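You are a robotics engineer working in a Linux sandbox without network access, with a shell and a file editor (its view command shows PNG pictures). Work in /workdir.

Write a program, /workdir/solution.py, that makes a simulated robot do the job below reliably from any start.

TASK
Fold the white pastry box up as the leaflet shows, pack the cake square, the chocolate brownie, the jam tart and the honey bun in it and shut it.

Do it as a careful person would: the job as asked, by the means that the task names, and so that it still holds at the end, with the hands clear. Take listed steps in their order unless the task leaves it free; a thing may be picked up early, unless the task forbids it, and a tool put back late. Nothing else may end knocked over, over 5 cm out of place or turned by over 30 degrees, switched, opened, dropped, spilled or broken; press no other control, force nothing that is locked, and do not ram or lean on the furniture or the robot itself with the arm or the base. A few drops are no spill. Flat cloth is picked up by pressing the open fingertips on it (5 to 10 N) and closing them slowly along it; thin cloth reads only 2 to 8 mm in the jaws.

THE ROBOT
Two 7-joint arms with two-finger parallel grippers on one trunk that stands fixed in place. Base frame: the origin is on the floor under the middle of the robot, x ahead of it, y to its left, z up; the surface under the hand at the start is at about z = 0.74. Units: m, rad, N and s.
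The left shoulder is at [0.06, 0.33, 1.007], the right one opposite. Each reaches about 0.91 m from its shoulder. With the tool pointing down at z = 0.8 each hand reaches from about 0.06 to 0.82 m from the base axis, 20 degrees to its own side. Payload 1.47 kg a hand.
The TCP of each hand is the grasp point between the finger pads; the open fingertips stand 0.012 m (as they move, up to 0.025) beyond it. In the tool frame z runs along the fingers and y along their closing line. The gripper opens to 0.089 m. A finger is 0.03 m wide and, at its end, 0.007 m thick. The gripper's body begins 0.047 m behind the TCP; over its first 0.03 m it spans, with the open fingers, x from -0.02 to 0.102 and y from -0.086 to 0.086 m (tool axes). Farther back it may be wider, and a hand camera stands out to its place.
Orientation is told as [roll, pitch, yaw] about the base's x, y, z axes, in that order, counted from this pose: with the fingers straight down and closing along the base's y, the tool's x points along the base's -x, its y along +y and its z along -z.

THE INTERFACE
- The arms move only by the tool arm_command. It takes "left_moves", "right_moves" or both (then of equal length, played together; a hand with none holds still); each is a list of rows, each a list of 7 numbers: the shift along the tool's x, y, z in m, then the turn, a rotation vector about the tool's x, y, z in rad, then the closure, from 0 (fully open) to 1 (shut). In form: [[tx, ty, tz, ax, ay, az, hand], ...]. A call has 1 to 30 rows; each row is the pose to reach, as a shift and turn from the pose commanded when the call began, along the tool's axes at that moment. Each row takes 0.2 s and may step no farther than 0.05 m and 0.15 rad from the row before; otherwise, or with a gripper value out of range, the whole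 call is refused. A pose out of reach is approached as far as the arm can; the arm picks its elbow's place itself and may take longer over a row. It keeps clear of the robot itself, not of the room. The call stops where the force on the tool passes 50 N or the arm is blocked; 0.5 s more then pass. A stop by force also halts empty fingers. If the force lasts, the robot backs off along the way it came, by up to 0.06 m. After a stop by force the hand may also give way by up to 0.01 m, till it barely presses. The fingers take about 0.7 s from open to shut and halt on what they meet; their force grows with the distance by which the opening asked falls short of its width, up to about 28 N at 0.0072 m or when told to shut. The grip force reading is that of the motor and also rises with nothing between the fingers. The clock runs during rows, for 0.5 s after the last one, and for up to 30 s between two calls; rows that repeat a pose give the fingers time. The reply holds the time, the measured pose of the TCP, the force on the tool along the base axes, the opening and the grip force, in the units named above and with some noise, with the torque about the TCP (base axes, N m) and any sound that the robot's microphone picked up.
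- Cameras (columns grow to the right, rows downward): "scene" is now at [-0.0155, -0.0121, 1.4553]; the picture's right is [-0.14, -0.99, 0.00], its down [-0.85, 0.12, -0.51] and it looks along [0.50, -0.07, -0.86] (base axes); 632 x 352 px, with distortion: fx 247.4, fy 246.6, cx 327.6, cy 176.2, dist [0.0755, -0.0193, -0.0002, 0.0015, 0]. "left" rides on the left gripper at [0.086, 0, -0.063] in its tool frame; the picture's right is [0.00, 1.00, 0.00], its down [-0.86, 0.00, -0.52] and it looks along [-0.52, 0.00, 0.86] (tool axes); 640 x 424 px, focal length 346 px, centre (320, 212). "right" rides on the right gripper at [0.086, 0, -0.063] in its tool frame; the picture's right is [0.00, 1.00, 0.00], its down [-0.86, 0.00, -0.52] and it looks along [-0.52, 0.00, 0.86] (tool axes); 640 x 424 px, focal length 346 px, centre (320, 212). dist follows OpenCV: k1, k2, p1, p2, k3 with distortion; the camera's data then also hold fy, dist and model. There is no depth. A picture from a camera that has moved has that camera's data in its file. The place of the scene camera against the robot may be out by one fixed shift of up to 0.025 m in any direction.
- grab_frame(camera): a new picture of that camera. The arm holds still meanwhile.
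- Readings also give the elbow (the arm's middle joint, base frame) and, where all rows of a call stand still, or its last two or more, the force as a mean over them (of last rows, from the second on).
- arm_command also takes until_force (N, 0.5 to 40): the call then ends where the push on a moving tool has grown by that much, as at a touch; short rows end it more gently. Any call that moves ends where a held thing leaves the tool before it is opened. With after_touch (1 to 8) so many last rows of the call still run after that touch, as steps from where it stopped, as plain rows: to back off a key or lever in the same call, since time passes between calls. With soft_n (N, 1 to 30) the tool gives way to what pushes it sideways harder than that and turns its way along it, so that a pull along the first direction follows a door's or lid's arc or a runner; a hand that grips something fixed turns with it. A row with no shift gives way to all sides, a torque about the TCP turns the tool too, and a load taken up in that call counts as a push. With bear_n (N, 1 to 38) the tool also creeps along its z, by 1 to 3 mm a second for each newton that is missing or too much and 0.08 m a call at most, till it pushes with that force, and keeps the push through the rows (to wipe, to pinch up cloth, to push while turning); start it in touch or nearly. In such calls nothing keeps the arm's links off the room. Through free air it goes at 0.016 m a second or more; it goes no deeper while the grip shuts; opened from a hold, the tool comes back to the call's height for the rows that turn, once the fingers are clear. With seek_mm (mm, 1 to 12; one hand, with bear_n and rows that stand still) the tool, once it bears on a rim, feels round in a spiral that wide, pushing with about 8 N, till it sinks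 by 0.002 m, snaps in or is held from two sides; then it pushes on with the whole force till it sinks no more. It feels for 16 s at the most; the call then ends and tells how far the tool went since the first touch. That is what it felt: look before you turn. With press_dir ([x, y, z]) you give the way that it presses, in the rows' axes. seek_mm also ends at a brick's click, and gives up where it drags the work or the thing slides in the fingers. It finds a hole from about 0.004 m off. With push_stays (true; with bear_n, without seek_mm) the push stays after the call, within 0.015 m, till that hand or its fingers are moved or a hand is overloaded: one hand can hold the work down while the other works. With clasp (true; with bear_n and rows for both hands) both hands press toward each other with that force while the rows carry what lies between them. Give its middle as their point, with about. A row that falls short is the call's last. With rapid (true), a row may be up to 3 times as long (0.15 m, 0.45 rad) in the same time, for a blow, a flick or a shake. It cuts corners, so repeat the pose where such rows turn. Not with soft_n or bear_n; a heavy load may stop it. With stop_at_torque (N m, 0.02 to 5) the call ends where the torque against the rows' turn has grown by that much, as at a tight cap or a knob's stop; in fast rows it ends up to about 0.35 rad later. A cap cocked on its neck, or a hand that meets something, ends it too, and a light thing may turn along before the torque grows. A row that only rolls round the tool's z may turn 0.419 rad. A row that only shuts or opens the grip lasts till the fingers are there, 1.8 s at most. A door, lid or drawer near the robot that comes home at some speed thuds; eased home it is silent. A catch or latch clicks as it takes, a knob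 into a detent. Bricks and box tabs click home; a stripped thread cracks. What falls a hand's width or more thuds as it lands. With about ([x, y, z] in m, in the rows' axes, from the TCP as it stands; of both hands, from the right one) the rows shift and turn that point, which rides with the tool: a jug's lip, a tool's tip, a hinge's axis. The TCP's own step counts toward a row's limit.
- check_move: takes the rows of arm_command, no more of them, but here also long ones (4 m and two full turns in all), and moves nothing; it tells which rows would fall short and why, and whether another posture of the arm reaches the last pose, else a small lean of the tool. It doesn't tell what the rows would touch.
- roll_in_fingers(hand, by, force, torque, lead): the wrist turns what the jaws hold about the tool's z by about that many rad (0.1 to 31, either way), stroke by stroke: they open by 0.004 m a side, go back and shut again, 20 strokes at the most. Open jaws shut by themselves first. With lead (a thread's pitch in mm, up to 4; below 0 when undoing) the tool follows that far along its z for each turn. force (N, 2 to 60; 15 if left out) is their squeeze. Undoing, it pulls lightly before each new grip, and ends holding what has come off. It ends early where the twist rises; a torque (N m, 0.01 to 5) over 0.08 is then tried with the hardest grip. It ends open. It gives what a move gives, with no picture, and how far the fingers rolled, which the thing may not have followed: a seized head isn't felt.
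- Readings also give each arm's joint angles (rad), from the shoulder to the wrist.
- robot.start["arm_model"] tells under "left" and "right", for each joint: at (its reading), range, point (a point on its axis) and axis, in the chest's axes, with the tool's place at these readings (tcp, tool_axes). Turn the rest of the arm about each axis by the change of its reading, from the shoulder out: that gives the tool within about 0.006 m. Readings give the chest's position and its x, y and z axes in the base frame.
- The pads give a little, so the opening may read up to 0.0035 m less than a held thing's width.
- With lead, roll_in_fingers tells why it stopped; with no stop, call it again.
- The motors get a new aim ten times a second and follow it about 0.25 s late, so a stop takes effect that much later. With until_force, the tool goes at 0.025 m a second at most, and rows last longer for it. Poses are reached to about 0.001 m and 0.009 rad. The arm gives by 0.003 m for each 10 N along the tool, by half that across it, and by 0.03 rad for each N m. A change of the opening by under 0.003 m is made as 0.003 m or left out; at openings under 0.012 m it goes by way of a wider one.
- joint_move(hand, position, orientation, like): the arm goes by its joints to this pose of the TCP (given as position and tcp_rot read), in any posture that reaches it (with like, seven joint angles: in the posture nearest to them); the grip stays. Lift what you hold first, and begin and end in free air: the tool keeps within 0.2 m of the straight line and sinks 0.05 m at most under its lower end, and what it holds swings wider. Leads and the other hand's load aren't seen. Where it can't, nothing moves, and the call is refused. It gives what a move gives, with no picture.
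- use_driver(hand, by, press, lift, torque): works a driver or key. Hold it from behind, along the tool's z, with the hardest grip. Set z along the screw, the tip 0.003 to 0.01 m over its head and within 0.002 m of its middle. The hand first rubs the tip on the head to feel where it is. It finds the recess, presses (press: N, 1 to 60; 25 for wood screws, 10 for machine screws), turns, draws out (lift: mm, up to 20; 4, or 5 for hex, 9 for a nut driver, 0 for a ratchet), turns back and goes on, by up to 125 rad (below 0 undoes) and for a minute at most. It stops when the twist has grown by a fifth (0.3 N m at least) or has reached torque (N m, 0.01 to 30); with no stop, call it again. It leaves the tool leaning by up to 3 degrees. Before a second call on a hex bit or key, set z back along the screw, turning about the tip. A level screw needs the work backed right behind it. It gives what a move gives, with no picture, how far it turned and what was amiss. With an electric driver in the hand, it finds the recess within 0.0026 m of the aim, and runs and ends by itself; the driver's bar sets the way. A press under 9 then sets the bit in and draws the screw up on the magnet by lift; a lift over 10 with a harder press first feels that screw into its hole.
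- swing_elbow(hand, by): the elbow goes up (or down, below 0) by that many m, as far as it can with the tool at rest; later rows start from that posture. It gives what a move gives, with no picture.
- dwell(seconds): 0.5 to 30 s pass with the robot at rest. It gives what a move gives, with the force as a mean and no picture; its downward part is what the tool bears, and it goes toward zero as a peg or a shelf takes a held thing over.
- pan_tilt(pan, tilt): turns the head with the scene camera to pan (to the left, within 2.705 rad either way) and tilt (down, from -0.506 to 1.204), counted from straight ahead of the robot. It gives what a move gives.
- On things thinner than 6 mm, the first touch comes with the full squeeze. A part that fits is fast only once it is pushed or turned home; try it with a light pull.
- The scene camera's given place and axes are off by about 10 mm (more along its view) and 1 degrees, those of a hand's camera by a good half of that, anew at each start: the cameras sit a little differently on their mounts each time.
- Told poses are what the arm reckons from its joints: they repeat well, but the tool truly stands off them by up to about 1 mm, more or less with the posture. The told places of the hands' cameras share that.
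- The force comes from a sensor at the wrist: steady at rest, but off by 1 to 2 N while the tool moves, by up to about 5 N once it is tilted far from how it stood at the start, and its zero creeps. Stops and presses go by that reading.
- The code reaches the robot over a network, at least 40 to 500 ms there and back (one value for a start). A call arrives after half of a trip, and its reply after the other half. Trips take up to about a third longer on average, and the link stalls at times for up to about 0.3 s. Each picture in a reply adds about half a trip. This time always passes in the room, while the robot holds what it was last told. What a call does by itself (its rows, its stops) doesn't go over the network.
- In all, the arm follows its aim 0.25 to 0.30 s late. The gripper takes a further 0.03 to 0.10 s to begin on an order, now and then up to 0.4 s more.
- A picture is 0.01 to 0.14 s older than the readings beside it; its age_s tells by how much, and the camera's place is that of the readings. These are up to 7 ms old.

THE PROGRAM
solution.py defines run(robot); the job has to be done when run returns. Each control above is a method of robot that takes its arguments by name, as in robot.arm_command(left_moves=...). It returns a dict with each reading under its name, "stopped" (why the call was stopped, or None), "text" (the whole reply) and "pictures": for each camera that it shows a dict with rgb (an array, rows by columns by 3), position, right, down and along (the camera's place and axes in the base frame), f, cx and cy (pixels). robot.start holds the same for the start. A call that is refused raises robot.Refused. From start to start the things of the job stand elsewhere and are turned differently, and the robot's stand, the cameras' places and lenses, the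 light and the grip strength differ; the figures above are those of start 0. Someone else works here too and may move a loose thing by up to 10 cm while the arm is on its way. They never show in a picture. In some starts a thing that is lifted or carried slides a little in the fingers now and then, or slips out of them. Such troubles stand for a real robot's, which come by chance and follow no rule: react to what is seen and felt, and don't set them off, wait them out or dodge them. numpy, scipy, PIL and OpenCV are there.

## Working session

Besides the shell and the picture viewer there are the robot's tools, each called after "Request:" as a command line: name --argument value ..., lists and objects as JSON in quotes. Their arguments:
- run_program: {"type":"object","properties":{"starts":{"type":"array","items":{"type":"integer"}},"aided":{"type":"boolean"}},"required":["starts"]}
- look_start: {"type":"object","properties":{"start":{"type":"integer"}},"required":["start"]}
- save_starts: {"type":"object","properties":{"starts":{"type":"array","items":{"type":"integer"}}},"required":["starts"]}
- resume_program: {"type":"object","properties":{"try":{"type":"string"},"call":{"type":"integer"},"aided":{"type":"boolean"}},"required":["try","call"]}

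Start 0 reads:
time: 0.0
left_position: [0.4948, 0.11, 1.0138]
left_tcp_rot: [0.0, 0.0, 0.0]
left_contact_force: [0.0, 0.0, 0.0]
left_moment: [0.0, 0.0, 0.0]
left_finger_gap: 0.0887
left_gripper_force: 0.2
left_joint angles: [0.281, 0.033, 0.19, 1.868, -0.007, 1.241, -2.669]
left_elbow: [0.1157, 0.303, 1.2981]
right_position: [0.4041, -0.2267, 1.04]
right_tcp_rot: [0.0, 0.0, -0.004]
right_contact_force: [0.0, 0.0, 0.0]
right_moment: [0.0, 0.0, 0.0]
right_finger_gap: 0.0887
right_gripper_force: 0.0
right_joint angles: [1.349, -0.651, -0.799, 2.204, -0.454, 1.442, -2.412]
right_elbow: [0.064, -0.4831, 1.262]
chest position: [0.0001, 0.0001, 1.007]
chest axes: [[1.0, 0.0004, 0.0], [-0.0004, 1.0, 0.0], [0.0, 0.0, 1.0]]
head pan, tilt: [-0.138, 1.042]
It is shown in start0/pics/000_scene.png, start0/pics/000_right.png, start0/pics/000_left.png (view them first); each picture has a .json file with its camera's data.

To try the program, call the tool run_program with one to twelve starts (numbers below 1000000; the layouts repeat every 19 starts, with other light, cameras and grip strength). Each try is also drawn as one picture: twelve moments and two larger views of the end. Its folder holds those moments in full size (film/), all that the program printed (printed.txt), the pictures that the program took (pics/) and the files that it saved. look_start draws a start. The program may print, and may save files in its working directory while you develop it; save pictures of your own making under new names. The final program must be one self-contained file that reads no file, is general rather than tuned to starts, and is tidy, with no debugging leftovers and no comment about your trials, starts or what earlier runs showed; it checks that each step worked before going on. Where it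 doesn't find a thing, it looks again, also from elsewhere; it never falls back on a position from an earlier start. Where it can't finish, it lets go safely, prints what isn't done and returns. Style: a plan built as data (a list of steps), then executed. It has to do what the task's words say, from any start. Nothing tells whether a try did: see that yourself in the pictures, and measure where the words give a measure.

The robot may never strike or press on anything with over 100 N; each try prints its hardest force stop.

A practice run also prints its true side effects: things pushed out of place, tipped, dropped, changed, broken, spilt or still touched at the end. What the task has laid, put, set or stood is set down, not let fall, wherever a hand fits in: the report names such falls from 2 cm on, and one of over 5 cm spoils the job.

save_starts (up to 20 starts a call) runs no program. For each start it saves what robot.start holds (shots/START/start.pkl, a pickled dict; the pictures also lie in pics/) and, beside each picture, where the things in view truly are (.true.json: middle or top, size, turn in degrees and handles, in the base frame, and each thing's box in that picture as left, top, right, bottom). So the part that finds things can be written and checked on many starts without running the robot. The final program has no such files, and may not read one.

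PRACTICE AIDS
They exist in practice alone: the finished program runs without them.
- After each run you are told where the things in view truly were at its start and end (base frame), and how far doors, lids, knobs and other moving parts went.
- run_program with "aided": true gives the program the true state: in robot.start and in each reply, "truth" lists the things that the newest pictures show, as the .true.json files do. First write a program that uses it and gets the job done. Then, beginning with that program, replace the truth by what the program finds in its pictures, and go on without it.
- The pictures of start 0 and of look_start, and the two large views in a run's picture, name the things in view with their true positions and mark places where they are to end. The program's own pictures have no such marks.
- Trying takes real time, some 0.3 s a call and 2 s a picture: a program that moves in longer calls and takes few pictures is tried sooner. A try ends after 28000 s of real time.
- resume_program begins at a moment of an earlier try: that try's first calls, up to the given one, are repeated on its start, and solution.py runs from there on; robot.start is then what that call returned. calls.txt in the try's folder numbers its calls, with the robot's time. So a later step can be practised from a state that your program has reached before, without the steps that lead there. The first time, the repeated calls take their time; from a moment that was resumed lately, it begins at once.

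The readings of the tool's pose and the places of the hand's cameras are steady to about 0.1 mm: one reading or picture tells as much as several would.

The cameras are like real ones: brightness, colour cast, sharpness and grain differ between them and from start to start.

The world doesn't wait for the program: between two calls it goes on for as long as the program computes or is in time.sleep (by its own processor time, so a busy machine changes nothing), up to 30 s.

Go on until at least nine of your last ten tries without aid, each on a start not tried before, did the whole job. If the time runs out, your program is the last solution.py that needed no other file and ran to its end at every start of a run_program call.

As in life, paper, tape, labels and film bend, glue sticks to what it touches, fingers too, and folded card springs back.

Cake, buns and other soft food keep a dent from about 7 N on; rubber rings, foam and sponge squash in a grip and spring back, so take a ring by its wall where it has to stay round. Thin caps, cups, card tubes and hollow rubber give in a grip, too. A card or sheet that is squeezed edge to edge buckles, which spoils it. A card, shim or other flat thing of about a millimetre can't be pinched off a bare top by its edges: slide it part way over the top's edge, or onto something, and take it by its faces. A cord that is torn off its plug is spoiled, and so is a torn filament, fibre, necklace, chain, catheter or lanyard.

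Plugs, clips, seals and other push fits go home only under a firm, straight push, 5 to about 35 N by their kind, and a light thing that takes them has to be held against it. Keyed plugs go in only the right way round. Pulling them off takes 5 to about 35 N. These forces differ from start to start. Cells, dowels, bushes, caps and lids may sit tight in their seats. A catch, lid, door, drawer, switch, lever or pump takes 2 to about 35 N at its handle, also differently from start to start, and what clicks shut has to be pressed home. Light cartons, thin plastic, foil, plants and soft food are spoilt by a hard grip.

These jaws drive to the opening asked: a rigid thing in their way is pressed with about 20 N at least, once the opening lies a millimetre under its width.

```bash
cd /workdir; ls -laR . | head -50; cat start0/pics/*.json; nproc; free -g; python3 -V; pip list 2>/dev/null
```

```text
.:
total 16
drwxr-xr-x  4 agent agent 4096 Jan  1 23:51 .
drwxr-xr-x 22 root  root  4096 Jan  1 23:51 ..
drwxr-xr-x  2 agent agent 4096 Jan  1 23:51 pics
drwxr-xr-x  3 agent agent 4096 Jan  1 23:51 start0

./pics:
total 8
drwxr-xr-x 2 agent agent 4096 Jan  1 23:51 .
drwxr-xr-x 4 agent agent 4096 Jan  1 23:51 ..

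./start0:
total 12
drwxr-xr-x 3 agent agent 4096 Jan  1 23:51 .
drwxr-xr-x 4 agent agent 4096 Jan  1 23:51 ..
drwxr-xr-x 2 agent agent 4096 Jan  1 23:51 pics

./start0/pics:
total 1072
drwxr-xr-x 2 agent agent   4096 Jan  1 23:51 .
drwxr-xr-x 3 agent agent   4096 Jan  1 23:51 ..
-rw-r--r-- 1 agent agent    194 Jan  1  1970 000_left.json
-rw-r--r-- 1 agent agent 330690 Jan  1  1970 000_left.png
-rw-r--r-- 1 agent agent    198 Jan  1  1970 000_right.json
-rw-r--r-- 1 agent agent 394947 Jan  1  1970 000_right.png
-rw-r--r-- 1 agent agent    279 Jan  1  1970 000_scene.json
-rw-r--r-- 1 agent agent 347828 Jan  1  1970 000_scene.png
{"position": [0.4075, 0.1103, 1.0763], "right": [-0.0012, 1.0, 0.0003], "down": [0.8563, 0.001, 0.5166], "along": [0.5166, 0.0009, -0.8563], "f": 346.5, "cx": 320.0, "cy": 212.0, "age_s": 0.038}{"position": [0.3174, -0.2257, 1.1027], "right": [0.0016, 1.0, -0.0005], "down": [0.8567, -0.0011, 0.5158], "along": [0.5158, -0.0013, -0.8567], "f": 346.5, "cx": 320.0, "cy": 212.0, "age_s": 0.025}{"position": [-0.0155, -0.0121, 1.4553], "right": [-0.1374, -0.9905, 0.0], "down": [-0.8549, 0.1186, -0.505], "along": [0.5002, -0.0694, -0.8631], "f": 247.4, "cx": 327.6, "cy": 176.2, "fy": 246.6, "dist": [0.0755, -0.0193, -0.0002, 0.0015, 0], "model": "radial", "age_s": 0.047}2
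               total        used        free      shared  buff/cache   available
Mem:               3           0           3           0           0           3
Swap:              0           0           0
Python 3.13.15
```

View /workdir/start0/pics/000_scene.png

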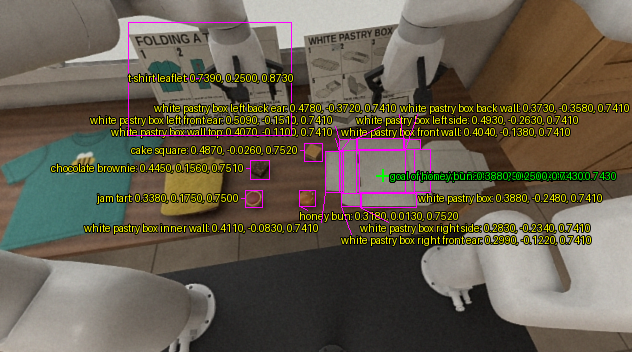

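View /workdir/start0/pics/000_right.png

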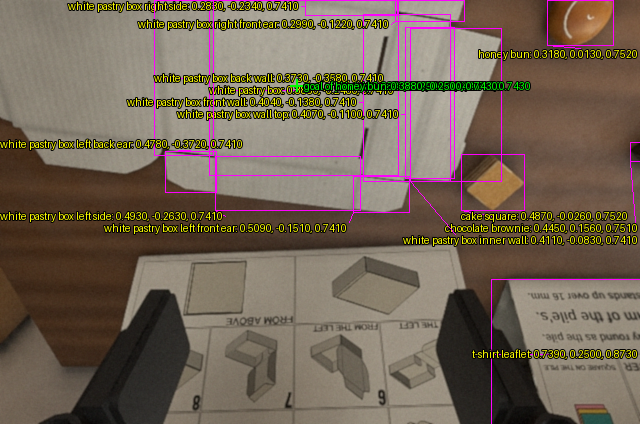

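View /workdir/start0/pics/000_left.png

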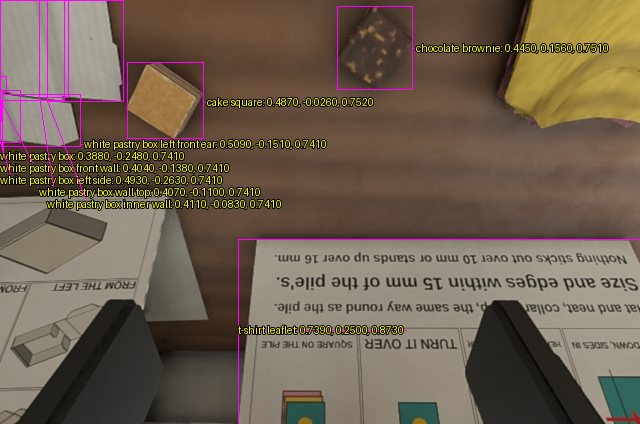

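Request:
save_starts --starts '[0,1,2,3,4,5,6,7,8,9,10,11,12,13,14,15,16,17,18]'

```text
shots/0: start.pkl, pics/000_scene.true.json, pics/000_right.true.json, pics/000_left.true.json
shots/1: start.pkl, pics/000_scene.true.json, pics/000_right.true.json, pics/000_left.true.json
shots/2: start.pkl, pics/000_scene.true.json, pics/000_right.true.json, pics/000_left.true.json
shots/3: start.pkl, pics/000_scene.true.json, pics/000_right.true.json, pics/000_left.true.json
shots/4: start.pkl, pics/000_scene.true.json, pics/000_right.true.json, pics/000_left.true.json
shots/5: start.pkl, pics/000_scene.true.json, pics/000_right.true.json, pics/000_left.true.json
shots/6: start.pkl, pics/000_scene.true.json, pics/000_right.true.json, pics/000_left.true.json
shots/7: start.pkl, pics/000_scene.true.json, pics/000_right.true.json, pics/000_left.true.json
shots/8: start.pkl, pics/000_scene.true.json, pics/000_right.true.json, pics/000_left.true.json
shots/9: start.pkl, pics/000_scene.true.json, pics/000_right.true.json, pics/000_left.true.json
shots/10: start.pkl, pics/000_scene.true.json, pics/000_right.true.json, pics/000_left.true.json
shots/11: start.pkl, pics/000_scene.true.json, pics/000_right.true.json, pics/000_left.true.json
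shots/12: start.pkl, pics/000_scene.true.json, pics/000_right.true.json, pics/000_left.true.json
shots/13: start.pkl, pics/000_scene.true.json, pics/000_right.true.json, pics/000_left.true.json
shots/14: start.pkl, pics/000_scene.true.json, pics/000_right.true.json, pics/000_left.true.json
shots/15: start.pkl, pics/000_scene.true.json, pics/000_right.true.json, pics/000_left.true.json
shots/16: start.pkl, pics/000_scene.true.json, pics/000_right.true.json, pics/000_left.true.json
shots/17: start.pkl, pics/000_scene.true.json, pics/000_right.true.json, pics/000_left.true.json
shots/18: start.pkl, pics/000_scene.true.json, pics/000_right.true.json, pics/000_left.true.json
```

```bash
cd /workdir; ls -R shots/0; cat shots/0/pics/000_scene.true.json; echo; python3 -c "
import pickle
d=pickle.load(open('shots/0/start.pkl','rb'))
for k,v in d.items():
    if k=='pictures':
        for c,p in v.items(): print(c,{a:(b if a!='rgb' else b.shape) for a,b in p.items()})
    else: print(k,repr(v))
"; python3 -c "import numpy,scipy,cv2,PIL;print(numpy.__version__,scipy.__version__,cv2.__version__,PIL.__version__)"; python3 -c "import matplotlib" ; python3 -c "import mujoco"; which gcc g++
```

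```text
shots/0:
pics
start.pkl

shots/0/pics:
000_left.json
000_left.png
000_left.true.json
000_right.json
000_right.png
000_right.true.json
000_scene.json
000_scene.png
000_scene.true.json
{"time_s": 0.0, "things": [{"name": "white pastry box", "centre": [0.388, -0.248, 0.741], "size": [0.163, 0.173, 0.003], "yaw": 172.0, "tilt": 0, "foot_top_z": [0.74, 0.743], "box": [356, 149, 414, 193]}, {"name": "cake square", "centre": [0.487, -0.026, 0.752], "size": [0.045, 0.045, 0.024], "yaw": -127.0, "tilt": 0, "foot_top_z": [0.74, 0.764], "box": [304, 143, 322, 161]}, {"name": "white pastry box inside", "top": [0.388, -0.25, 0.743], "size": [0.136, 0.136], "yaw": 172.0}, {"name": "chocolate brownie", "centre": [0.445, 0.156, 0.751], "size": [0.048, 0.042, 0.022], "yaw": -36.0, "tilt": 0, "foot_top_z": [0.74, 0.762], "box": [250, 160, 269, 179]}, {"name": "jam tart", "centre": [0.338, 0.175, 0.75], "size": [0.05, 0.05, 0.021], "yaw": 152.0, "tilt": 0, "foot_top_z": [0.74, 0.761], "box": [245, 190, 262, 207]}, {"name": "honey bun", "centre": [0.318, 0.013, 0.752], "size": [0.051, 0.051, 0.024], "yaw": -119.0, "tilt": 0, "foot_top_z": [0.74, 0.764], "box": [299, 190, 315, 206]}, {"name": "white pastry box front wall", "centre": [0.404, -0.138, 0.741], "moves": "turns", "axis": [0.99, -0.14, 0.0], "pivot": [0.4, -0.162, 0.741], "now": -0.0, "shut_open": [90.0, 0.0], "box": [341, 150, 359, 193]}, {"name": "white pastry box left side", "centre": [0.493, -0.263, 0.741], "moves": "turns", "axis": [-0.14, -0.99, 0.0], "pivot": [0.469, -0.259, 0.741], "now": 0.0, "shut_open": [90.0, 0.0], "box": [356, 138, 404, 150]}, {"name": "white pastry box wall top", "centre": [0.407, -0.11, 0.741], "moves": "turns", "axis": [0.99, -0.14, 0.0], "pivot": [0.407, -0.114, 0.741], "now": -0.0, "shut_open":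 [90.0, 0.0], "box": [339, 151, 343, 192]}, {"name": "white pastry box right side", "centre": [0.283, -0.234, 0.741], "moves": "turns", "axis": [0.14, 0.99, 0.0], "pivot": [0.307, -0.237, 0.741], "now": -0.0, "shut_open": [90.0, 0.0], "box": [360, 192, 416, 207]}, {"name": "white pastry box left front ear", "centre": [0.509, -0.151, 0.741], "handles": [[0.502, -0.128, 0.741]], "moves": "turns", "axis": [0.99, -0.14, 0.0], "pivot": [0.505, -0.181, 0.741], "now": -0.0, "shut_open": [90.0, 0.0], "box": [339, 139, 357, 150]}, {"name": "white pastry box back wall", "centre": [0.373, -0.358, 0.741], "moves": "turns", "axis": [-0.99, 0.14, 0.0], "pivot": [0.376, -0.334, 0.741], "now": -0.0, "shut_open": [90.0, 0.0], "box": [405, 149, 430, 192]}, {"name": "white pastry box inner wall", "centre": [0.411, -0.083, 0.741], "handles": [[0.413, -0.067, 0.741]], "moves": "turns", "axis": [0.99, -0.14, 0.0], "pivot": [0.408, -0.107, 0.741], "now": 0.0, "shut_open": [90.0, 0.0], "box": [325, 151, 341, 192]}, {"name": "white pastry box right front ear", "centre": [0.299, -0.122, 0.741], "handles": [[0.306, -0.1, 0.741]], "moves": "turns", "axis": [0.99, -0.14, 0.0], "pivot": [0.294, -0.151, 0.741], "now": -0.0, "shut_open": [90.0, 0.0], "box": [341, 193, 361, 206]}, {"name": "t-shirt leaflet", "centre": [0.739, 0.25, 0.873], "size": [0.42, 0.193, 0.265], "yaw": -90.0, "tilt": 0, "foot_top_z": [0.74, 1.005], "box": [128, 22, 291, 135]}, {"name": "white pastry box left back ear", "centre": [0.478, -0.372, 0.741], "handles": [[0.465, -0.392, 0.741]], "moves": "turns", "axis": [-0.99, 0.14, 0.0], "pivot": [0.482, -0.345, 0.741], "now": 0.0, "shut_open": [90.0, 0.0], "box": [403, 139, 420, 149]}]}
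stopped None
text 'time: 0.0\nleft_position: [0.4948, 0.11, 1.0138]\nleft_tcp_rot: [0.0, 0.0, 0.0]\nleft_contact_force: [0.0, 0.0, 0.0]\nleft_moment: [0.0, 0.0, 0.0]\nleft_finger_gap: 0.0887\nleft_gripper_force: 0.2\nleft_joint angles: [0.281, 0.033, 0.19, 1.868, -0.007, 1.241, -2.669]\nleft_elbow: [0.1157, 0.303, 1.2981]\nright_position: [0.4041, -0.2267, 1.04]\nright_tcp_rot: [0.0, 0.0, -0.004]\nright_contact_force: [0.0, 0.0, 0.0]\nright_moment: [0.0, 0.0, 0.0]\nright_finger_gap: 0.0887\nright_gripper_force: 0.0\nright_joint angles: [1.349, -0.651, -0.799, 2.204, -0.454, 1.442, -2.412]\nright_elbow: [0.064, -0.4831, 1.262]\nchest position: [0.0001, 0.0001, 1.007]\nchest axes: [[1.0, 0.0004, 0.0], [-0.0004, 1.0, 0.0], [0.0, 0.0, 1.0]]\nhead pan, tilt: [-0.138, 1.042]'
time 0.0
left_position [0.4948, 0.11, 1.0138]
left_tcp_rot [0.0, 0.0, 0.0]
left_contact_force [0.0, 0.0, 0.0]
left_moment [0.0, 0.0, 0.0]
left_finger_gap 0.0887
left_gripper_force 0.2
left_joint angles [0.281, 0.033, 0.19, 1.868, -0.007, 1.241, -2.669]
left_elbow [0.1157, 0.303, 1.2981]
right_position [0.4041, -0.2267, 1.04]
right_tcp_rot [0.0, 0.0, -0.004]
right_contact_force [0.0, 0.0, 0.0]
right_moment [0.0, 0.0, 0.0]
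right_finger_gap 0.0887
right_gripper_force 0.0
right_joint angles [1.349, -0.651, -0.799, 2.204, -0.454, 1.442, -2.412]
right_elbow [0.064, -0.4831, 1.262]
chest position [0.0001, 0.0001, 1.007]
chest axes [[1.0, 0.0004, 0.0], [-0.0004, 1.0, 0.0], [0.0, 0.0, 1.0]]
head pan, tilt [-0.138, 1.042]
scene {'position': array([-0.0155, -0.0121,  1.4553]), 'right': array([-0.1374, -0.9905,  0.    ]), 'down': array([-0.8549,  0.1186, -0.505 ]), 'along': array([ 0.5002, -0.0694, -0.8631]), 'f': 247.4, 'cx': 327.6, 'cy': 176.2, 'fy': 246.6, 'dist': array([ 0.0755, -0.0193, -0.0002,  0.0015,  0.    ]), 'model': 'radial', 'age_s': 0.047, 'rgb': (352, 632, 3)}
right {'position': array([ 0.3174, -0.2257,  1.1027]), 'right': array([ 1.6e-03,  1.0e+00, -5.0e-04]), 'down': array([ 0.8567, -0.0011,  0.5158]), 'along': array([ 0.5158, -0.0013, -0.8567]), 'f': 346.5, 'cx': 320.0, 'cy': 212.0, 'age_s': 0.025, 'rgb': (424, 640, 3)}
left {'position': array([0.4075, 0.1103, 1.0763]), 'right': array([-1.2e-03,  1.0e+00,  3.0e-04]), 'down': array([0.8563, 0.001 , 0.5166]), 'along': array([ 0.5166,  0.0009, -0.8563]), 'f': 346.5, 'cx': 320.0, 'cy': 212.0, 'age_s': 0.038, 'rgb': (424, 640, 3)}
arm_model {'left': {'at': [0.28135, 0.03368, 0.19059, 1.86733, -0.00733, 1.24145, -2.66774], 'range': [[-3.05433, 3.05433], [-2.02458, 2.05949], [-3.05433, 3.05433], [-0.05236, 3.15905], [-3.05433, 3.05433], [-1.65806, 3.10669], [-3.05433, 3.05433]], 'point': [[0.06, 0.33, 0.0], [0.06, 0.33, 0.0], [0.0695, 0.3273, 0.2928], [0.1162, 0.3034, 0.2911], [0.4271, 0.1445, 0.2536], [0.4271, 0.1445, 0.2536], [0.4947, 0.1098, 0.1566]], 'axis': [[0.0, 0.0, -1.0], [0.2776, 0.9607, 0.0], [-0.0323, 0.0093, -0.9994], [0.4545, 0.8907, -0.0064], [-0.8419, 0.4319, 0.3236], [0.4566, 0.8897, 0.0005], [-0.0001, -0.0005, 1.0]], 'slides':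 [False, False, False, False, False, False, False], 'tcp': [0.4947, 0.1099, 0.0068], 'tool_axes': [[-1.0, 0.0003, -0.0001], [0.0003, 1.0, 0.0005], [0.0001, 0.0005, -1.0]]}, 'right': {'at': [1.34896, -0.65136, -0.79988, 2.20365, -0.45396, 1.44147, -2.41187], 'range': [[-3.05433, 3.05433], [-2.02458, 2.05949], [-3.05433, 3.05433], [-0.05236, 3.15905], [-3.05433, 3.05433], [-1.65806, 3.10669], [-3.05433, 3.05433]], 'point': [[0.06, -0.33, 0.0], [0.06, -0.33, 0.0], [0.0209, -0.5033, 0.233], [0.0641, -0.4832, 0.2552], [0.3473, -0.2771, 0.2798], [0.3473, -0.2771, 0.2798], [0.4041, -0.2267, 0.1827]], 'axis': [[0.0, 0.0, 1.0], [-0.9755, 0.2199, 0.0], [-0.1333, -0.5914, 0.7953], [-0.5542, 0.7097, 0.4349], [0.7414, 0.6584, -0.1298], [-0.664, 0.7477, 0.0001], [-0.0007, -0.0004, -1.0]], 'slides': [False, False, False, False, False, False, False], 'tcp': [0.404, -0.2267, 0.0329], 'tool_axes': [[-1.0, 0.0036, 0.0007], [0.0036, 1.0, -0.0004], [-0.0007, -0.0004, -1.0]]}}
2.3.5 1.16.1 4.12.0 12.3.0Traceback (most recent call last):
  File "<string>", line 1, in <module>
    import matplotlib
ModuleNotFoundError: No module named 'matplotlib'
which: no gcc in (/usr/local/sbin:/usr/local/bin:/usr/sbin:/usr/bin:/sbin:/bin)
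which: no g++ in (/usr/local/sbin:/usr/local/bin:/usr/sbin:/usr/bin:/sbin:/bin)
```

Request:
look_start --start 1

```text
time: 0.0
left_position: [0.4091, 0.2167, 1.0657]
left_tcp_rot: [0.002, 0.0, 0.002]
left_contact_force: [0.0, 0.0, 0.0]
left_moment: [0.0, 0.0, 0.0]
left_finger_gap: 0.0887
left_gripper_force: 0.1
left_joint angles: [1.363, -0.599, -0.782, 2.112, -0.412, 1.489, -2.429]
left_elbow: [0.0679, 0.4689, 1.2702]
right_position: [0.4524, -0.0985, 0.9842]
right_tcp_rot: [0.0, 0.0, 0.0]
right_contact_force: [0.0, 0.0, 0.0]
right_moment: [0.0, 0.0, 0.0]
right_finger_gap: 0.0887
right_gripper_force: 0.1
right_joint angles: [0.457, -0.058, 0.073, 2.056, 0.005, 1.143, -2.613]
right_elbow: [0.09, -0.3109, 1.303]
chest position: [-0.0002, -0.0001, 1.0071]
chest axes: [[1.0, 0.0004, 0.0], [-0.0004, 1.0, 0.0], [0.0, 0.0, 1.0]]
head pan, tilt: [0.099, 1.025]
pictures: runs/002_start1/pics/000_scene.png, runs/002_start1/pics/000_right.png, runs/002_start1/pics/000_left.png
```

```bash
cd /workdir; mkdir -p v; python3 -c "
import pickle,numpy as np,cv2,json
ims=[]
for s in range(19):
    d=pickle.load(open(f'shots/{s}/start.pkl','rb'))
    im=d['pictures']['scene']['rgb'][:,:,::-1].copy()
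    cv2.putText(im,str(s),(5,25),0,0.8,(0,255,255),2)
    ims.append(im)
    t=json.load(open(f'shots/{s}/pics/000_scene.true.json'))['things']
    print(s, d['head pan, tilt'], d['left_position'], d['right_position'])
    for x in t:
        if 'size' in x and 'inside' not in x['name']: print('   ',x['name'],x['centre'],x['size'],x['yaw'])
ims.append(ims[0]*0);ims.append(ims[0]*0)
for k in range(0,19,9):
    part=ims[k:k+9]
    while len(part)<9: part.append(ims[0]*0)
    cv2.imwrite(f'v/all{k}.png',np.vstack([np.hstack(part[i:i+3]) for i in (0,3,6)]))
"
```

```text
0 [-0.138, 1.042] [0.4948, 0.11, 1.0138] [0.4041, -0.2267, 1.04]
    white pastry box [0.388, -0.248, 0.741] [0.163, 0.173, 0.003] 172.0
    cake square [0.487, -0.026, 0.752] [0.045, 0.045, 0.024] -127.0
    chocolate brownie [0.445, 0.156, 0.751] [0.048, 0.042, 0.022] -36.0
    jam tart [0.338, 0.175, 0.75] [0.05, 0.05, 0.021] 152.0
    honey bun [0.318, 0.013, 0.752] [0.051, 0.051, 0.024] -119.0
    t-shirt leaflet [0.739, 0.25, 0.873] [0.42, 0.193, 0.265] -90.0
1 [0.099, 1.025] [0.4091, 0.2167, 1.0657] [0.4524, -0.0985, 0.9842]
    white pastry box [0.439, -0.166, 0.741] [0.163, 0.173, 0.003] 164.0
    cake square [0.362, 0.241, 0.752] [0.045, 0.045, 0.024] 145.0
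    chocolate brownie [0.438, 0.163, 0.751] [0.048, 0.042, 0.022] -160.0
    jam tart [0.544, 0.113, 0.75] [0.05, 0.05, 0.021] -88.0
    honey bun [0.319, 0.035, 0.752] [0.051, 0.051, 0.024] 121.0
2 [0.112, 0.981] [0.4913, 0.2098, 1.0001] [0.467, -0.2635, 0.9996]
    white pastry box [0.454, -0.206, 0.741] [0.163, 0.173, 0.003] 171.0
    cake square [0.641, 0.042, 0.752] [0.045, 0.045, 0.024] 146.0
    chocolate brownie [0.492, 0.086, 0.751] [0.048, 0.042, 0.022] 179.0
    jam tart [0.361, 0.242, 0.75] [0.05, 0.05, 0.021] -45.0
    honey bun [0.342, 0.079, 0.752] [0.051, 0.051, 0.024] 29.0
    box leaflet [0.696, -0.241, 0.873] [0.42, 0.193, 0.265] -95.0
    folded yellow t-shirt [0.41, 0.401, 0.77] [0.18, 0.199, 0.02] -89.0
    t-shirt leaflet [0.739, 0.3, 0.873] [0.42, 0.193, 0.265] -90.0
3 [0.101, 0.983] [0.4018, 0.23, 1.043] [0.374, -0.1167, 1.0708]
    white pastry box [0.426, -0.116, 0.741] [0.163, 0.173, 0.003] 166.0
    cake square [0.445, 0.227, 0.752] [0.045, 0.045, 0.024] 149.0
    chocolate brownie [0.33, 0.243, 0.751] [0.048, 0.042, 0.022] -156.0
    jam tart [0.348, 0.153, 0.75] [0.05, 0.05, 0.021] -22.0
    honey bun [0.578, 0.166, 0.752] [0.051, 0.051, 0.024] 25.0
    folded yellow t-shirt [0.41, 0.451, 0.77] [0.18, 0.199, 0.02] -89.0
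    folded pink t-shirt [0.416, 0.457, 0.75] [0.18, 0.199, 0.02] -91.0
4 [-0.03, 1.063] [0.4129, 0.2087, 1.035] [0.4483, -0.1155, 0.985]
    white pastry box [0.393, -0.148, 0.741] [0.163, 0.173, 0.003] 168.0
    cake square [0.411, 0.146, 0.752] [0.045, 0.045, 0.024] -46.0
    chocolate brownie [0.524, 0.178, 0.751] [0.048, 0.042, 0.022] -121.0
    jam tart [0.329, 0.177, 0.75] [0.05, 0.05, 0.021] 116.0
    honey bun [0.257, 0.083, 0.752] [0.051, 0.051, 0.024] 36.0
    box leaflet [0.66, -0.187, 0.873] [0.42, 0.193, 0.265] -91.0
5 [0.017, 1.049] [0.4381, 0.1479, 1.0003] [0.4152, -0.2047, 1.0217]
    white pastry box [0.375, -0.214, 0.741] [0.163, 0.173, 0.003] 179.0
    cake square [0.36, 0.121, 0.752] [0.045, 0.045, 0.024] 99.0
    chocolate brownie [0.517, 0.07, 0.751] [0.048, 0.042, 0.022] -48.0
    jam tart [0.524, 0.187, 0.75] [0.05, 0.05, 0.021] -27.0
    honey bun [0.266, 0.071, 0.752] [0.051, 0.051, 0.024] -99.0
    folded yellow t-shirt [0.36, 0.351, 0.77] [0.18, 0.199, 0.02] -89.0
    t-shirt leaflet [0.689, 0.25, 0.873] [0.42, 0.193, 0.265] -90.0
    box leaflet [0.656, -0.287, 0.873] [0.42, 0.193, 0.265] -94.0
6 [0.405, 1.07] [0.436, 0.4691, 1.0134] [0.4609, -0.0384, 1.0107]
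    white pastry box [0.318, -0.004, 0.741] [0.163, 0.173, 0.003] 175.0
    cake square [0.493, 0.188, 0.752] [0.045, 0.045, 0.024] -11.0
    chocolate brownie [0.542, 0.287, 0.751] [0.048, 0.042, 0.022] 87.0
    jam tart [0.471, 0.282, 0.75] [0.05, 0.05, 0.021] -1.0
    honey bun [0.364, 0.293, 0.752] [0.051, 0.051, 0.024] -9.0
    folded yellow t-shirt [0.36, 0.501, 0.77] [0.18, 0.199, 0.02] -89.0
    folded pink t-shirt [0.366, 0.506, 0.75] [0.18, 0.199, 0.02] -91.0
    box leaflet [0.599, -0.194, 0.873] [0.42, 0.193, 0.265] -98.0
    t-shirt leaflet [0.689, 0.4, 0.873] [0.42, 0.193, 0.265] -90.0
7 [-0.12, 0.988] [0.4354, 0.1566, 1.0134] [0.6075, -0.2316, 0.9923]
    white pastry box [0.52, -0.183, 0.741] [0.163, 0.173, 0.003] 169.0
    cake square [0.488, 0.128, 0.752] [0.045, 0.045, 0.024] 4.0
    chocolate brownie [0.372, 0.099, 0.751] [0.048, 0.042, 0.022] -98.0
    jam tart [0.594, 0.082, 0.75] [0.05, 0.05, 0.021] 118.0
    honey bun [0.348, -0.048, 0.752] [0.051, 0.051, 0.024] 18.0
    box leaflet [0.749, -0.304, 0.873] [0.42, 0.193, 0.265] -95.0
    folded yellow t-shirt [0.46, 0.351, 0.77] [0.18, 0.199, 0.02] -89.0
8 [-0.271, 1.047] [0.5168, 0.1349, 0.9709] [0.4217, -0.1898, 1.0101]
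    white pastry box [0.368, -0.248, 0.741] [0.163, 0.173, 0.003] 177.0
    cake square [0.525, 0.1, 0.752] [0.045, 0.045, 0.024] 12.0
    chocolate brownie [0.486, 0.001, 0.751] [0.048, 0.042, 0.022] -114.0
    jam tart [0.541, 0.197, 0.75] [0.05, 0.05, 0.021] -64.0
    honey bun [0.401, 0.108, 0.752] [0.051, 0.051, 0.024] 76.0
    t-shirt leaflet [0.739, 0.25, 0.873] [0.42, 0.193, 0.265] -90.0
    folded yellow t-shirt [0.41, 0.351, 0.77] [0.18, 0.199, 0.02] -89.0
9 [0.03, 1.016] [0.4052, 0.2242, 1.0351] [0.421, -0.1934, 1.0329]
    white pastry box [0.443, -0.153, 0.741] [0.163, 0.173, 0.003] 154.0
    cake square [0.426, 0.114, 0.752] [0.045, 0.045, 0.024] 160.0
    chocolate brownie [0.449, 0.207, 0.751] [0.048, 0.042, 0.022] 43.0
    jam tart [0.313, 0.032, 0.75] [0.05, 0.05, 0.021] 109.0
    honey bun [0.332, 0.239, 0.752] [0.051, 0.051, 0.024] 159.0
    folded yellow t-shirt [0.41, 0.401, 0.77] [0.18, 0.199, 0.02] -89.0
    folded pink t-shirt [0.416, 0.407, 0.75] [0.18, 0.199, 0.02] -91.0
    box leaflet [0.7, -0.208, 0.873] [0.42, 0.193, 0.265] -93.0
10 [-0.318, 1.059] [0.4406, 0.1421, 1.0193] [0.5495, -0.3301, 0.9657]
    white pastry box [0.362, -0.235, 0.741] [0.163, 0.173, 0.003] 162.0
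    cake square [0.329, 0.038, 0.752] [0.045, 0.045, 0.024] 21.0
    chocolate brownie [0.521, 0.03, 0.751] [0.048, 0.042, 0.022] 54.0
    jam tart [0.416, 0.196, 0.75] [0.05, 0.05, 0.021] 36.0
    honey bun [0.244, 0.023, 0.752] [0.051, 0.051, 0.024] 168.0
    box leaflet [0.656, -0.318, 0.873] [0.42, 0.193, 0.265] -91.0
    t-shirt leaflet [0.689, 0.25, 0.873] [0.42, 0.193, 0.265] -90.0
    folded yellow t-shirt [0.36, 0.351, 0.77] [0.18, 0.199, 0.02] -89.0
11 [0.07, 1.026] [0.556, 0.3152, 0.9987] [0.4441, -0.1294, 1.0525]
    white pastry box [0.396, -0.165, 0.741] [0.163, 0.173, 0.003] -164.0
    cake square [0.323, 0.124, 0.752] [0.045, 0.045, 0.024] -53.0
    chocolate brownie [0.42, 0.122, 0.751] [0.048, 0.042, 0.022] 170.0
    jam tart [0.402, 0.259, 0.75] [0.05, 0.05, 0.021] 97.0
    honey bun [0.523, 0.231, 0.752] [0.051, 0.051, 0.024] -24.0
    t-shirt leaflet [0.739, 0.35, 0.873] [0.42, 0.193, 0.265] -90.0
    folded yellow t-shirt [0.41, 0.451, 0.77] [0.18, 0.199, 0.02] -89.0
    folded pink t-shirt [0.416, 0.456, 0.75] [0.18, 0.199, 0.02] -91.0
    box leaflet [0.691, -0.099, 0.873] [0.42, 0.193, 0.265] -88.0
12 [0.246, 0.974] [0.4232, 0.3246, 1.0263] [0.4559, -0.0793, 1.01]
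    white pastry box [0.462, -0.034, 0.741] [0.163, 0.173, 0.003] 163.0
    cake square [0.329, 0.224, 0.752] [0.045, 0.045, 0.024] -114.0
    chocolate brownie [0.415, 0.213, 0.751] [0.048, 0.042, 0.022] 86.0
    jam tart [0.379, 0.335, 0.75] [0.05, 0.05, 0.021] 45.0
    honey bun [0.562, 0.239, 0.752] [0.051, 0.051, 0.024] 19.0
    folded yellow t-shirt [0.41, 0.501, 0.77] [0.18, 0.199, 0.02] -89.0
    box leaflet [0.718, -0.089, 0.873] [0.42, 0.193, 0.265] -92.0
13 [-0.031, 1.04] [0.3856, 0.0682, 1.074] [0.3756, -0.2706, 1.0677]
    white pastry box [0.417, -0.251, 0.741] [0.163, 0.173, 0.003] -178.0
    cake square [0.499, 0.161, 0.752] [0.045, 0.045, 0.024] -12.0
    chocolate brownie [0.464, 0.018, 0.751] [0.048, 0.042, 0.022] -94.0
    jam tart [0.304, 0.17, 0.75] [0.05, 0.05, 0.021] -27.0
    honey bun [0.336, 0.024, 0.752] [0.051, 0.051, 0.024] -60.0
    box leaflet [0.669, -0.305, 0.873] [0.42, 0.193, 0.265] -92.0
14 [0.159, 1.031] [0.4787, 0.3003, 0.9778] [0.3851, -0.07, 1.0699]
    white pastry box [0.403, -0.147, 0.741] [0.163, 0.173, 0.003] 165.0
    cake square [0.357, 0.108, 0.752] [0.045, 0.045, 0.024] 103.0
    chocolate brownie [0.491, 0.095, 0.751] [0.048, 0.042, 0.022] 15.0
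    jam tart [0.515, 0.294, 0.75] [0.05, 0.05, 0.021] 136.0
    honey bun [0.312, 0.216, 0.752] [0.051, 0.051, 0.024] -139.0
    folded yellow t-shirt [0.41, 0.451, 0.77] [0.18, 0.199, 0.02] -89.0
    folded pink t-shirt [0.416, 0.456, 0.75] [0.18, 0.199, 0.02] -91.0
    t-shirt leaflet [0.739, 0.35, 0.873] [0.42, 0.193, 0.265] -90.0
15 [-0.206, 0.99] [0.4314, 0.1661, 1.0428] [0.5515, -0.197, 0.9841]
    white pastry box [0.503, -0.2, 0.741] [0.163, 0.173, 0.003] 171.0
    cake square [0.406, 0.163, 0.752] [0.045, 0.045, 0.024] -89.0
    chocolate brownie [0.362, 0.029, 0.751] [0.048, 0.042, 0.022] -60.0
    jam tart [0.579, 0.178, 0.75] [0.05, 0.05, 0.021] -169.0
    honey bun [0.487, 0.113, 0.752] [0.051, 0.051, 0.024] 32.0
    box leaflet [0.762, -0.315, 0.873] [0.42, 0.193, 0.265] -90.0
16 [-0.115, 1.037] [0.388, 0.0547, 1.0823] [0.4372, -0.2852, 1.0017]
    white pastry box [0.382, -0.308, 0.741] [0.163, 0.173, 0.003] -179.0
    cake square [0.516, -0.019, 0.752] [0.045, 0.045, 0.024] -152.0
    chocolate brownie [0.312, 0.067, 0.751] [0.048, 0.042, 0.022] 11.0
    jam tart [0.401, -0.049, 0.75] [0.05, 0.05, 0.021] 17.0
    honey bun [0.344, 0.178, 0.752] [0.051, 0.051, 0.024] 13.0
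    box leaflet [0.636, -0.354, 0.873] [0.42, 0.193, 0.265] -87.0
17 [0.054, 1.038] [0.4174, 0.2001, 1.0686] [0.4362, -0.2244, 1.028]
    white pastry box [0.383, -0.165, 0.741] [0.163, 0.173, 0.003] -176.0
    cake square [0.535, 0.1, 0.752] [0.045, 0.045, 0.024] 143.0
    chocolate brownie [0.423, 0.258, 0.751] [0.048, 0.042, 0.022] 101.0
    jam tart [0.279, 0.058, 0.75] [0.05, 0.05, 0.021] 169.0
    honey bun [0.369, 0.143, 0.752] [0.051, 0.051, 0.024] 29.0
    box leaflet [0.647, -0.187, 0.873] [0.42, 0.193, 0.265] -85.0
18 [-0.021, 0.976] [0.4623, 0.2677, 0.9805] [0.3746, -0.1148, 1.0764]
    white pastry box [0.48, -0.14, 0.741] [0.163, 0.173, 0.003] 177.0
    cake square [0.537, 0.125, 0.752] [0.045, 0.045, 0.024] 17.0
    chocolate brownie [0.423, 0.221, 0.751] [0.048, 0.042, 0.022] -24.0
    jam tart [0.594, 0.251, 0.75] [0.05, 0.05, 0.021] 78.0
    honey bun [0.501, 0.304, 0.752] [0.051, 0.051, 0.024] -173.0
    folded yellow t-shirt [0.46, 0.451, 0.77] [0.18, 0.199, 0.02] -89.0
    folded pink t-shirt [0.466, 0.457, 0.75] [0.18, 0.199, 0.02] -91.0
    t-shirt leaflet [0.789, 0.35, 0.873] [0.42, 0.193, 0.265] -90.0
```

View /workdir/v/all0.png

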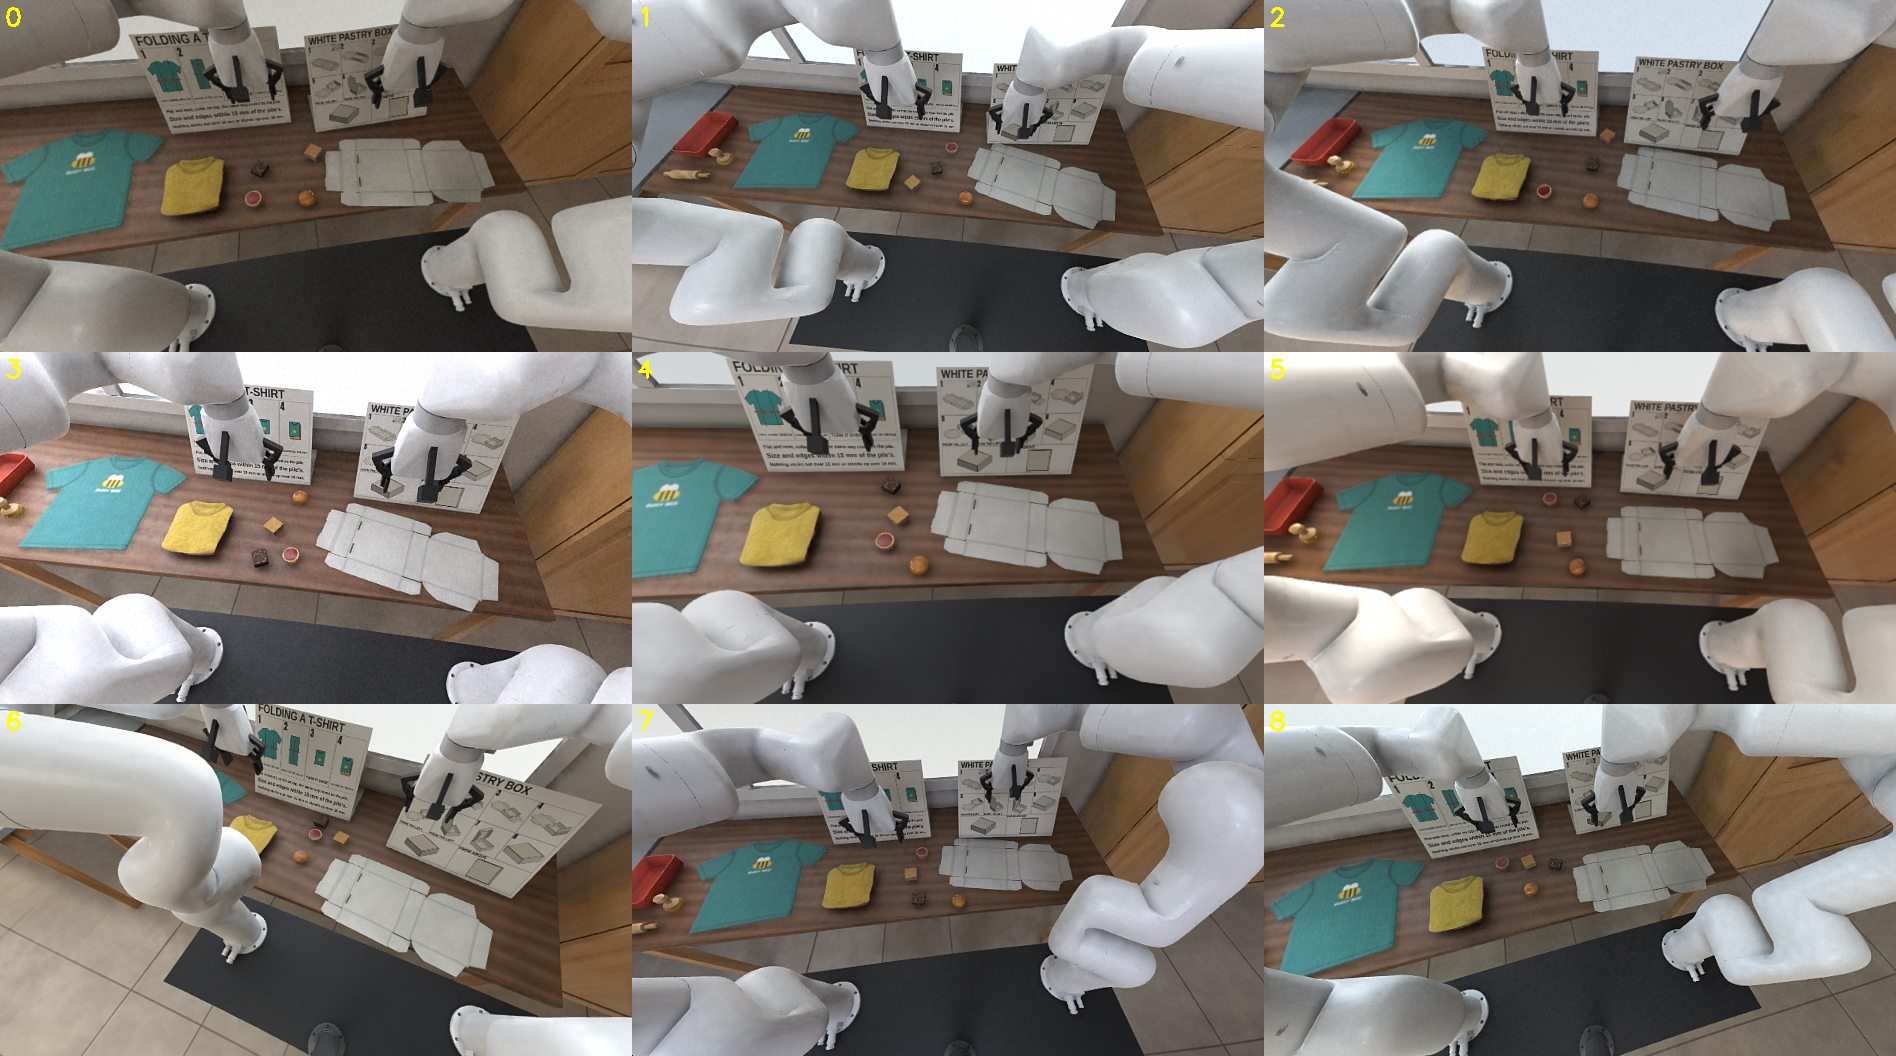

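View /workdir/v/all9.png

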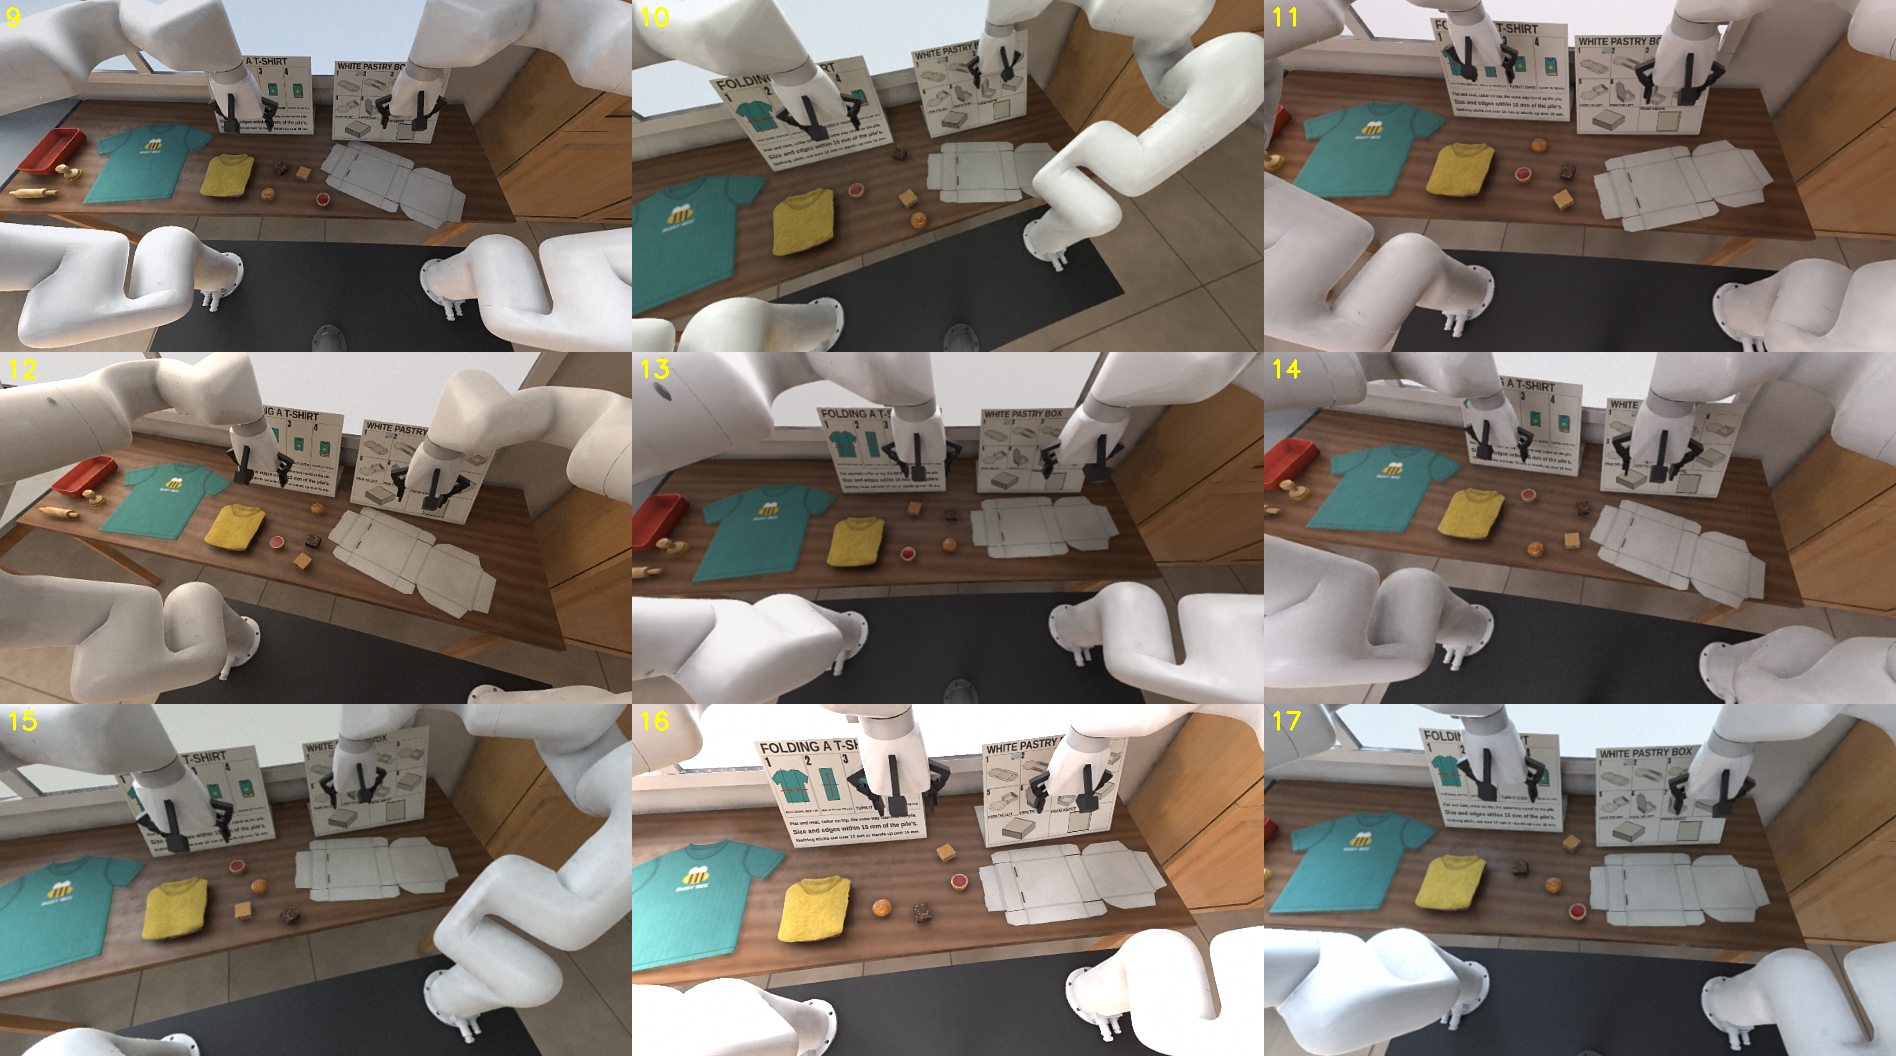

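```bash
cd /workdir; cat > solution.py <<'EOF'
import numpy as np, json, cv2
from scipy.spatial.transform import Rotation as Rot
R0=np.diag([-1.,1,-1])
def rpy(r): return Rot.from_euler('xyz',r).as_matrix()@R0
def run(robot):
    st=robot.start
    print(json.dumps(st.get('truth'),default=str)[:300])
    cur={h:(np.array(st[h+'_position']),rpy(st[h+'_tcp_rot'])) for h in('left','right')}
    def go(h,p,R,c=0):
        p0,Ra=cur[h]; d=Ra.T@(np.array(p)-p0); rv=Rot.from_matrix(Ra.T@R).as_rotvec()
        n=int(max(1,np.ceil(np.linalg.norm(d)/0.04),np.ceil(np.linalg.norm(rv)/0.13)))
        rows=[list(d*(i+1)/n)+list(rv*(i+1)/n)+[c] for i in range(n)]
        r=robot.arm_command(**{h+'_moves':rows})
        cur[h]=(np.array(p),R)
        print(r['text'], list(r.keys()), list(r.get('pictures',{}).keys()))
        return r
    def shot(h,name):
        r=robot.grab_frame(camera=h)
        p=r['pictures'][h]
        cv2.imwrite(name+'.png',p['rgb'][::-1,::-1,::-1])
        print(r['text'])
        print(json.dumps(r.get('truth'),default=str))
    go('left',[0.35,0.3,1.05],rpy([0,0,0]))
    go('right',[0.46,-0.29,1.02],rpy([0,-0.55,0]))
    shot('right','leaf_a')
    go('right',[0.53,-0.22,0.99],rpy([0,-0.55,0]))
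    shot('right','leaf_b')
    go('right',[0.53,-0.36,0.99],rpy([0,-0.55,0]))
    shot('right','leaf_c')
    go('right',[0.43,-0.2,1.0],rpy([0,0.45,0]))
    shot('right','box_a')
    go('right',[0.43,-0.45,1.0],rpy([0,0.45,0]))
    shot('right','box_b')
    r=robot.grab_frame(camera='scene')
    print(json.dumps(r.get('truth'),default=str))
EOF
```

```text
(no output)
```

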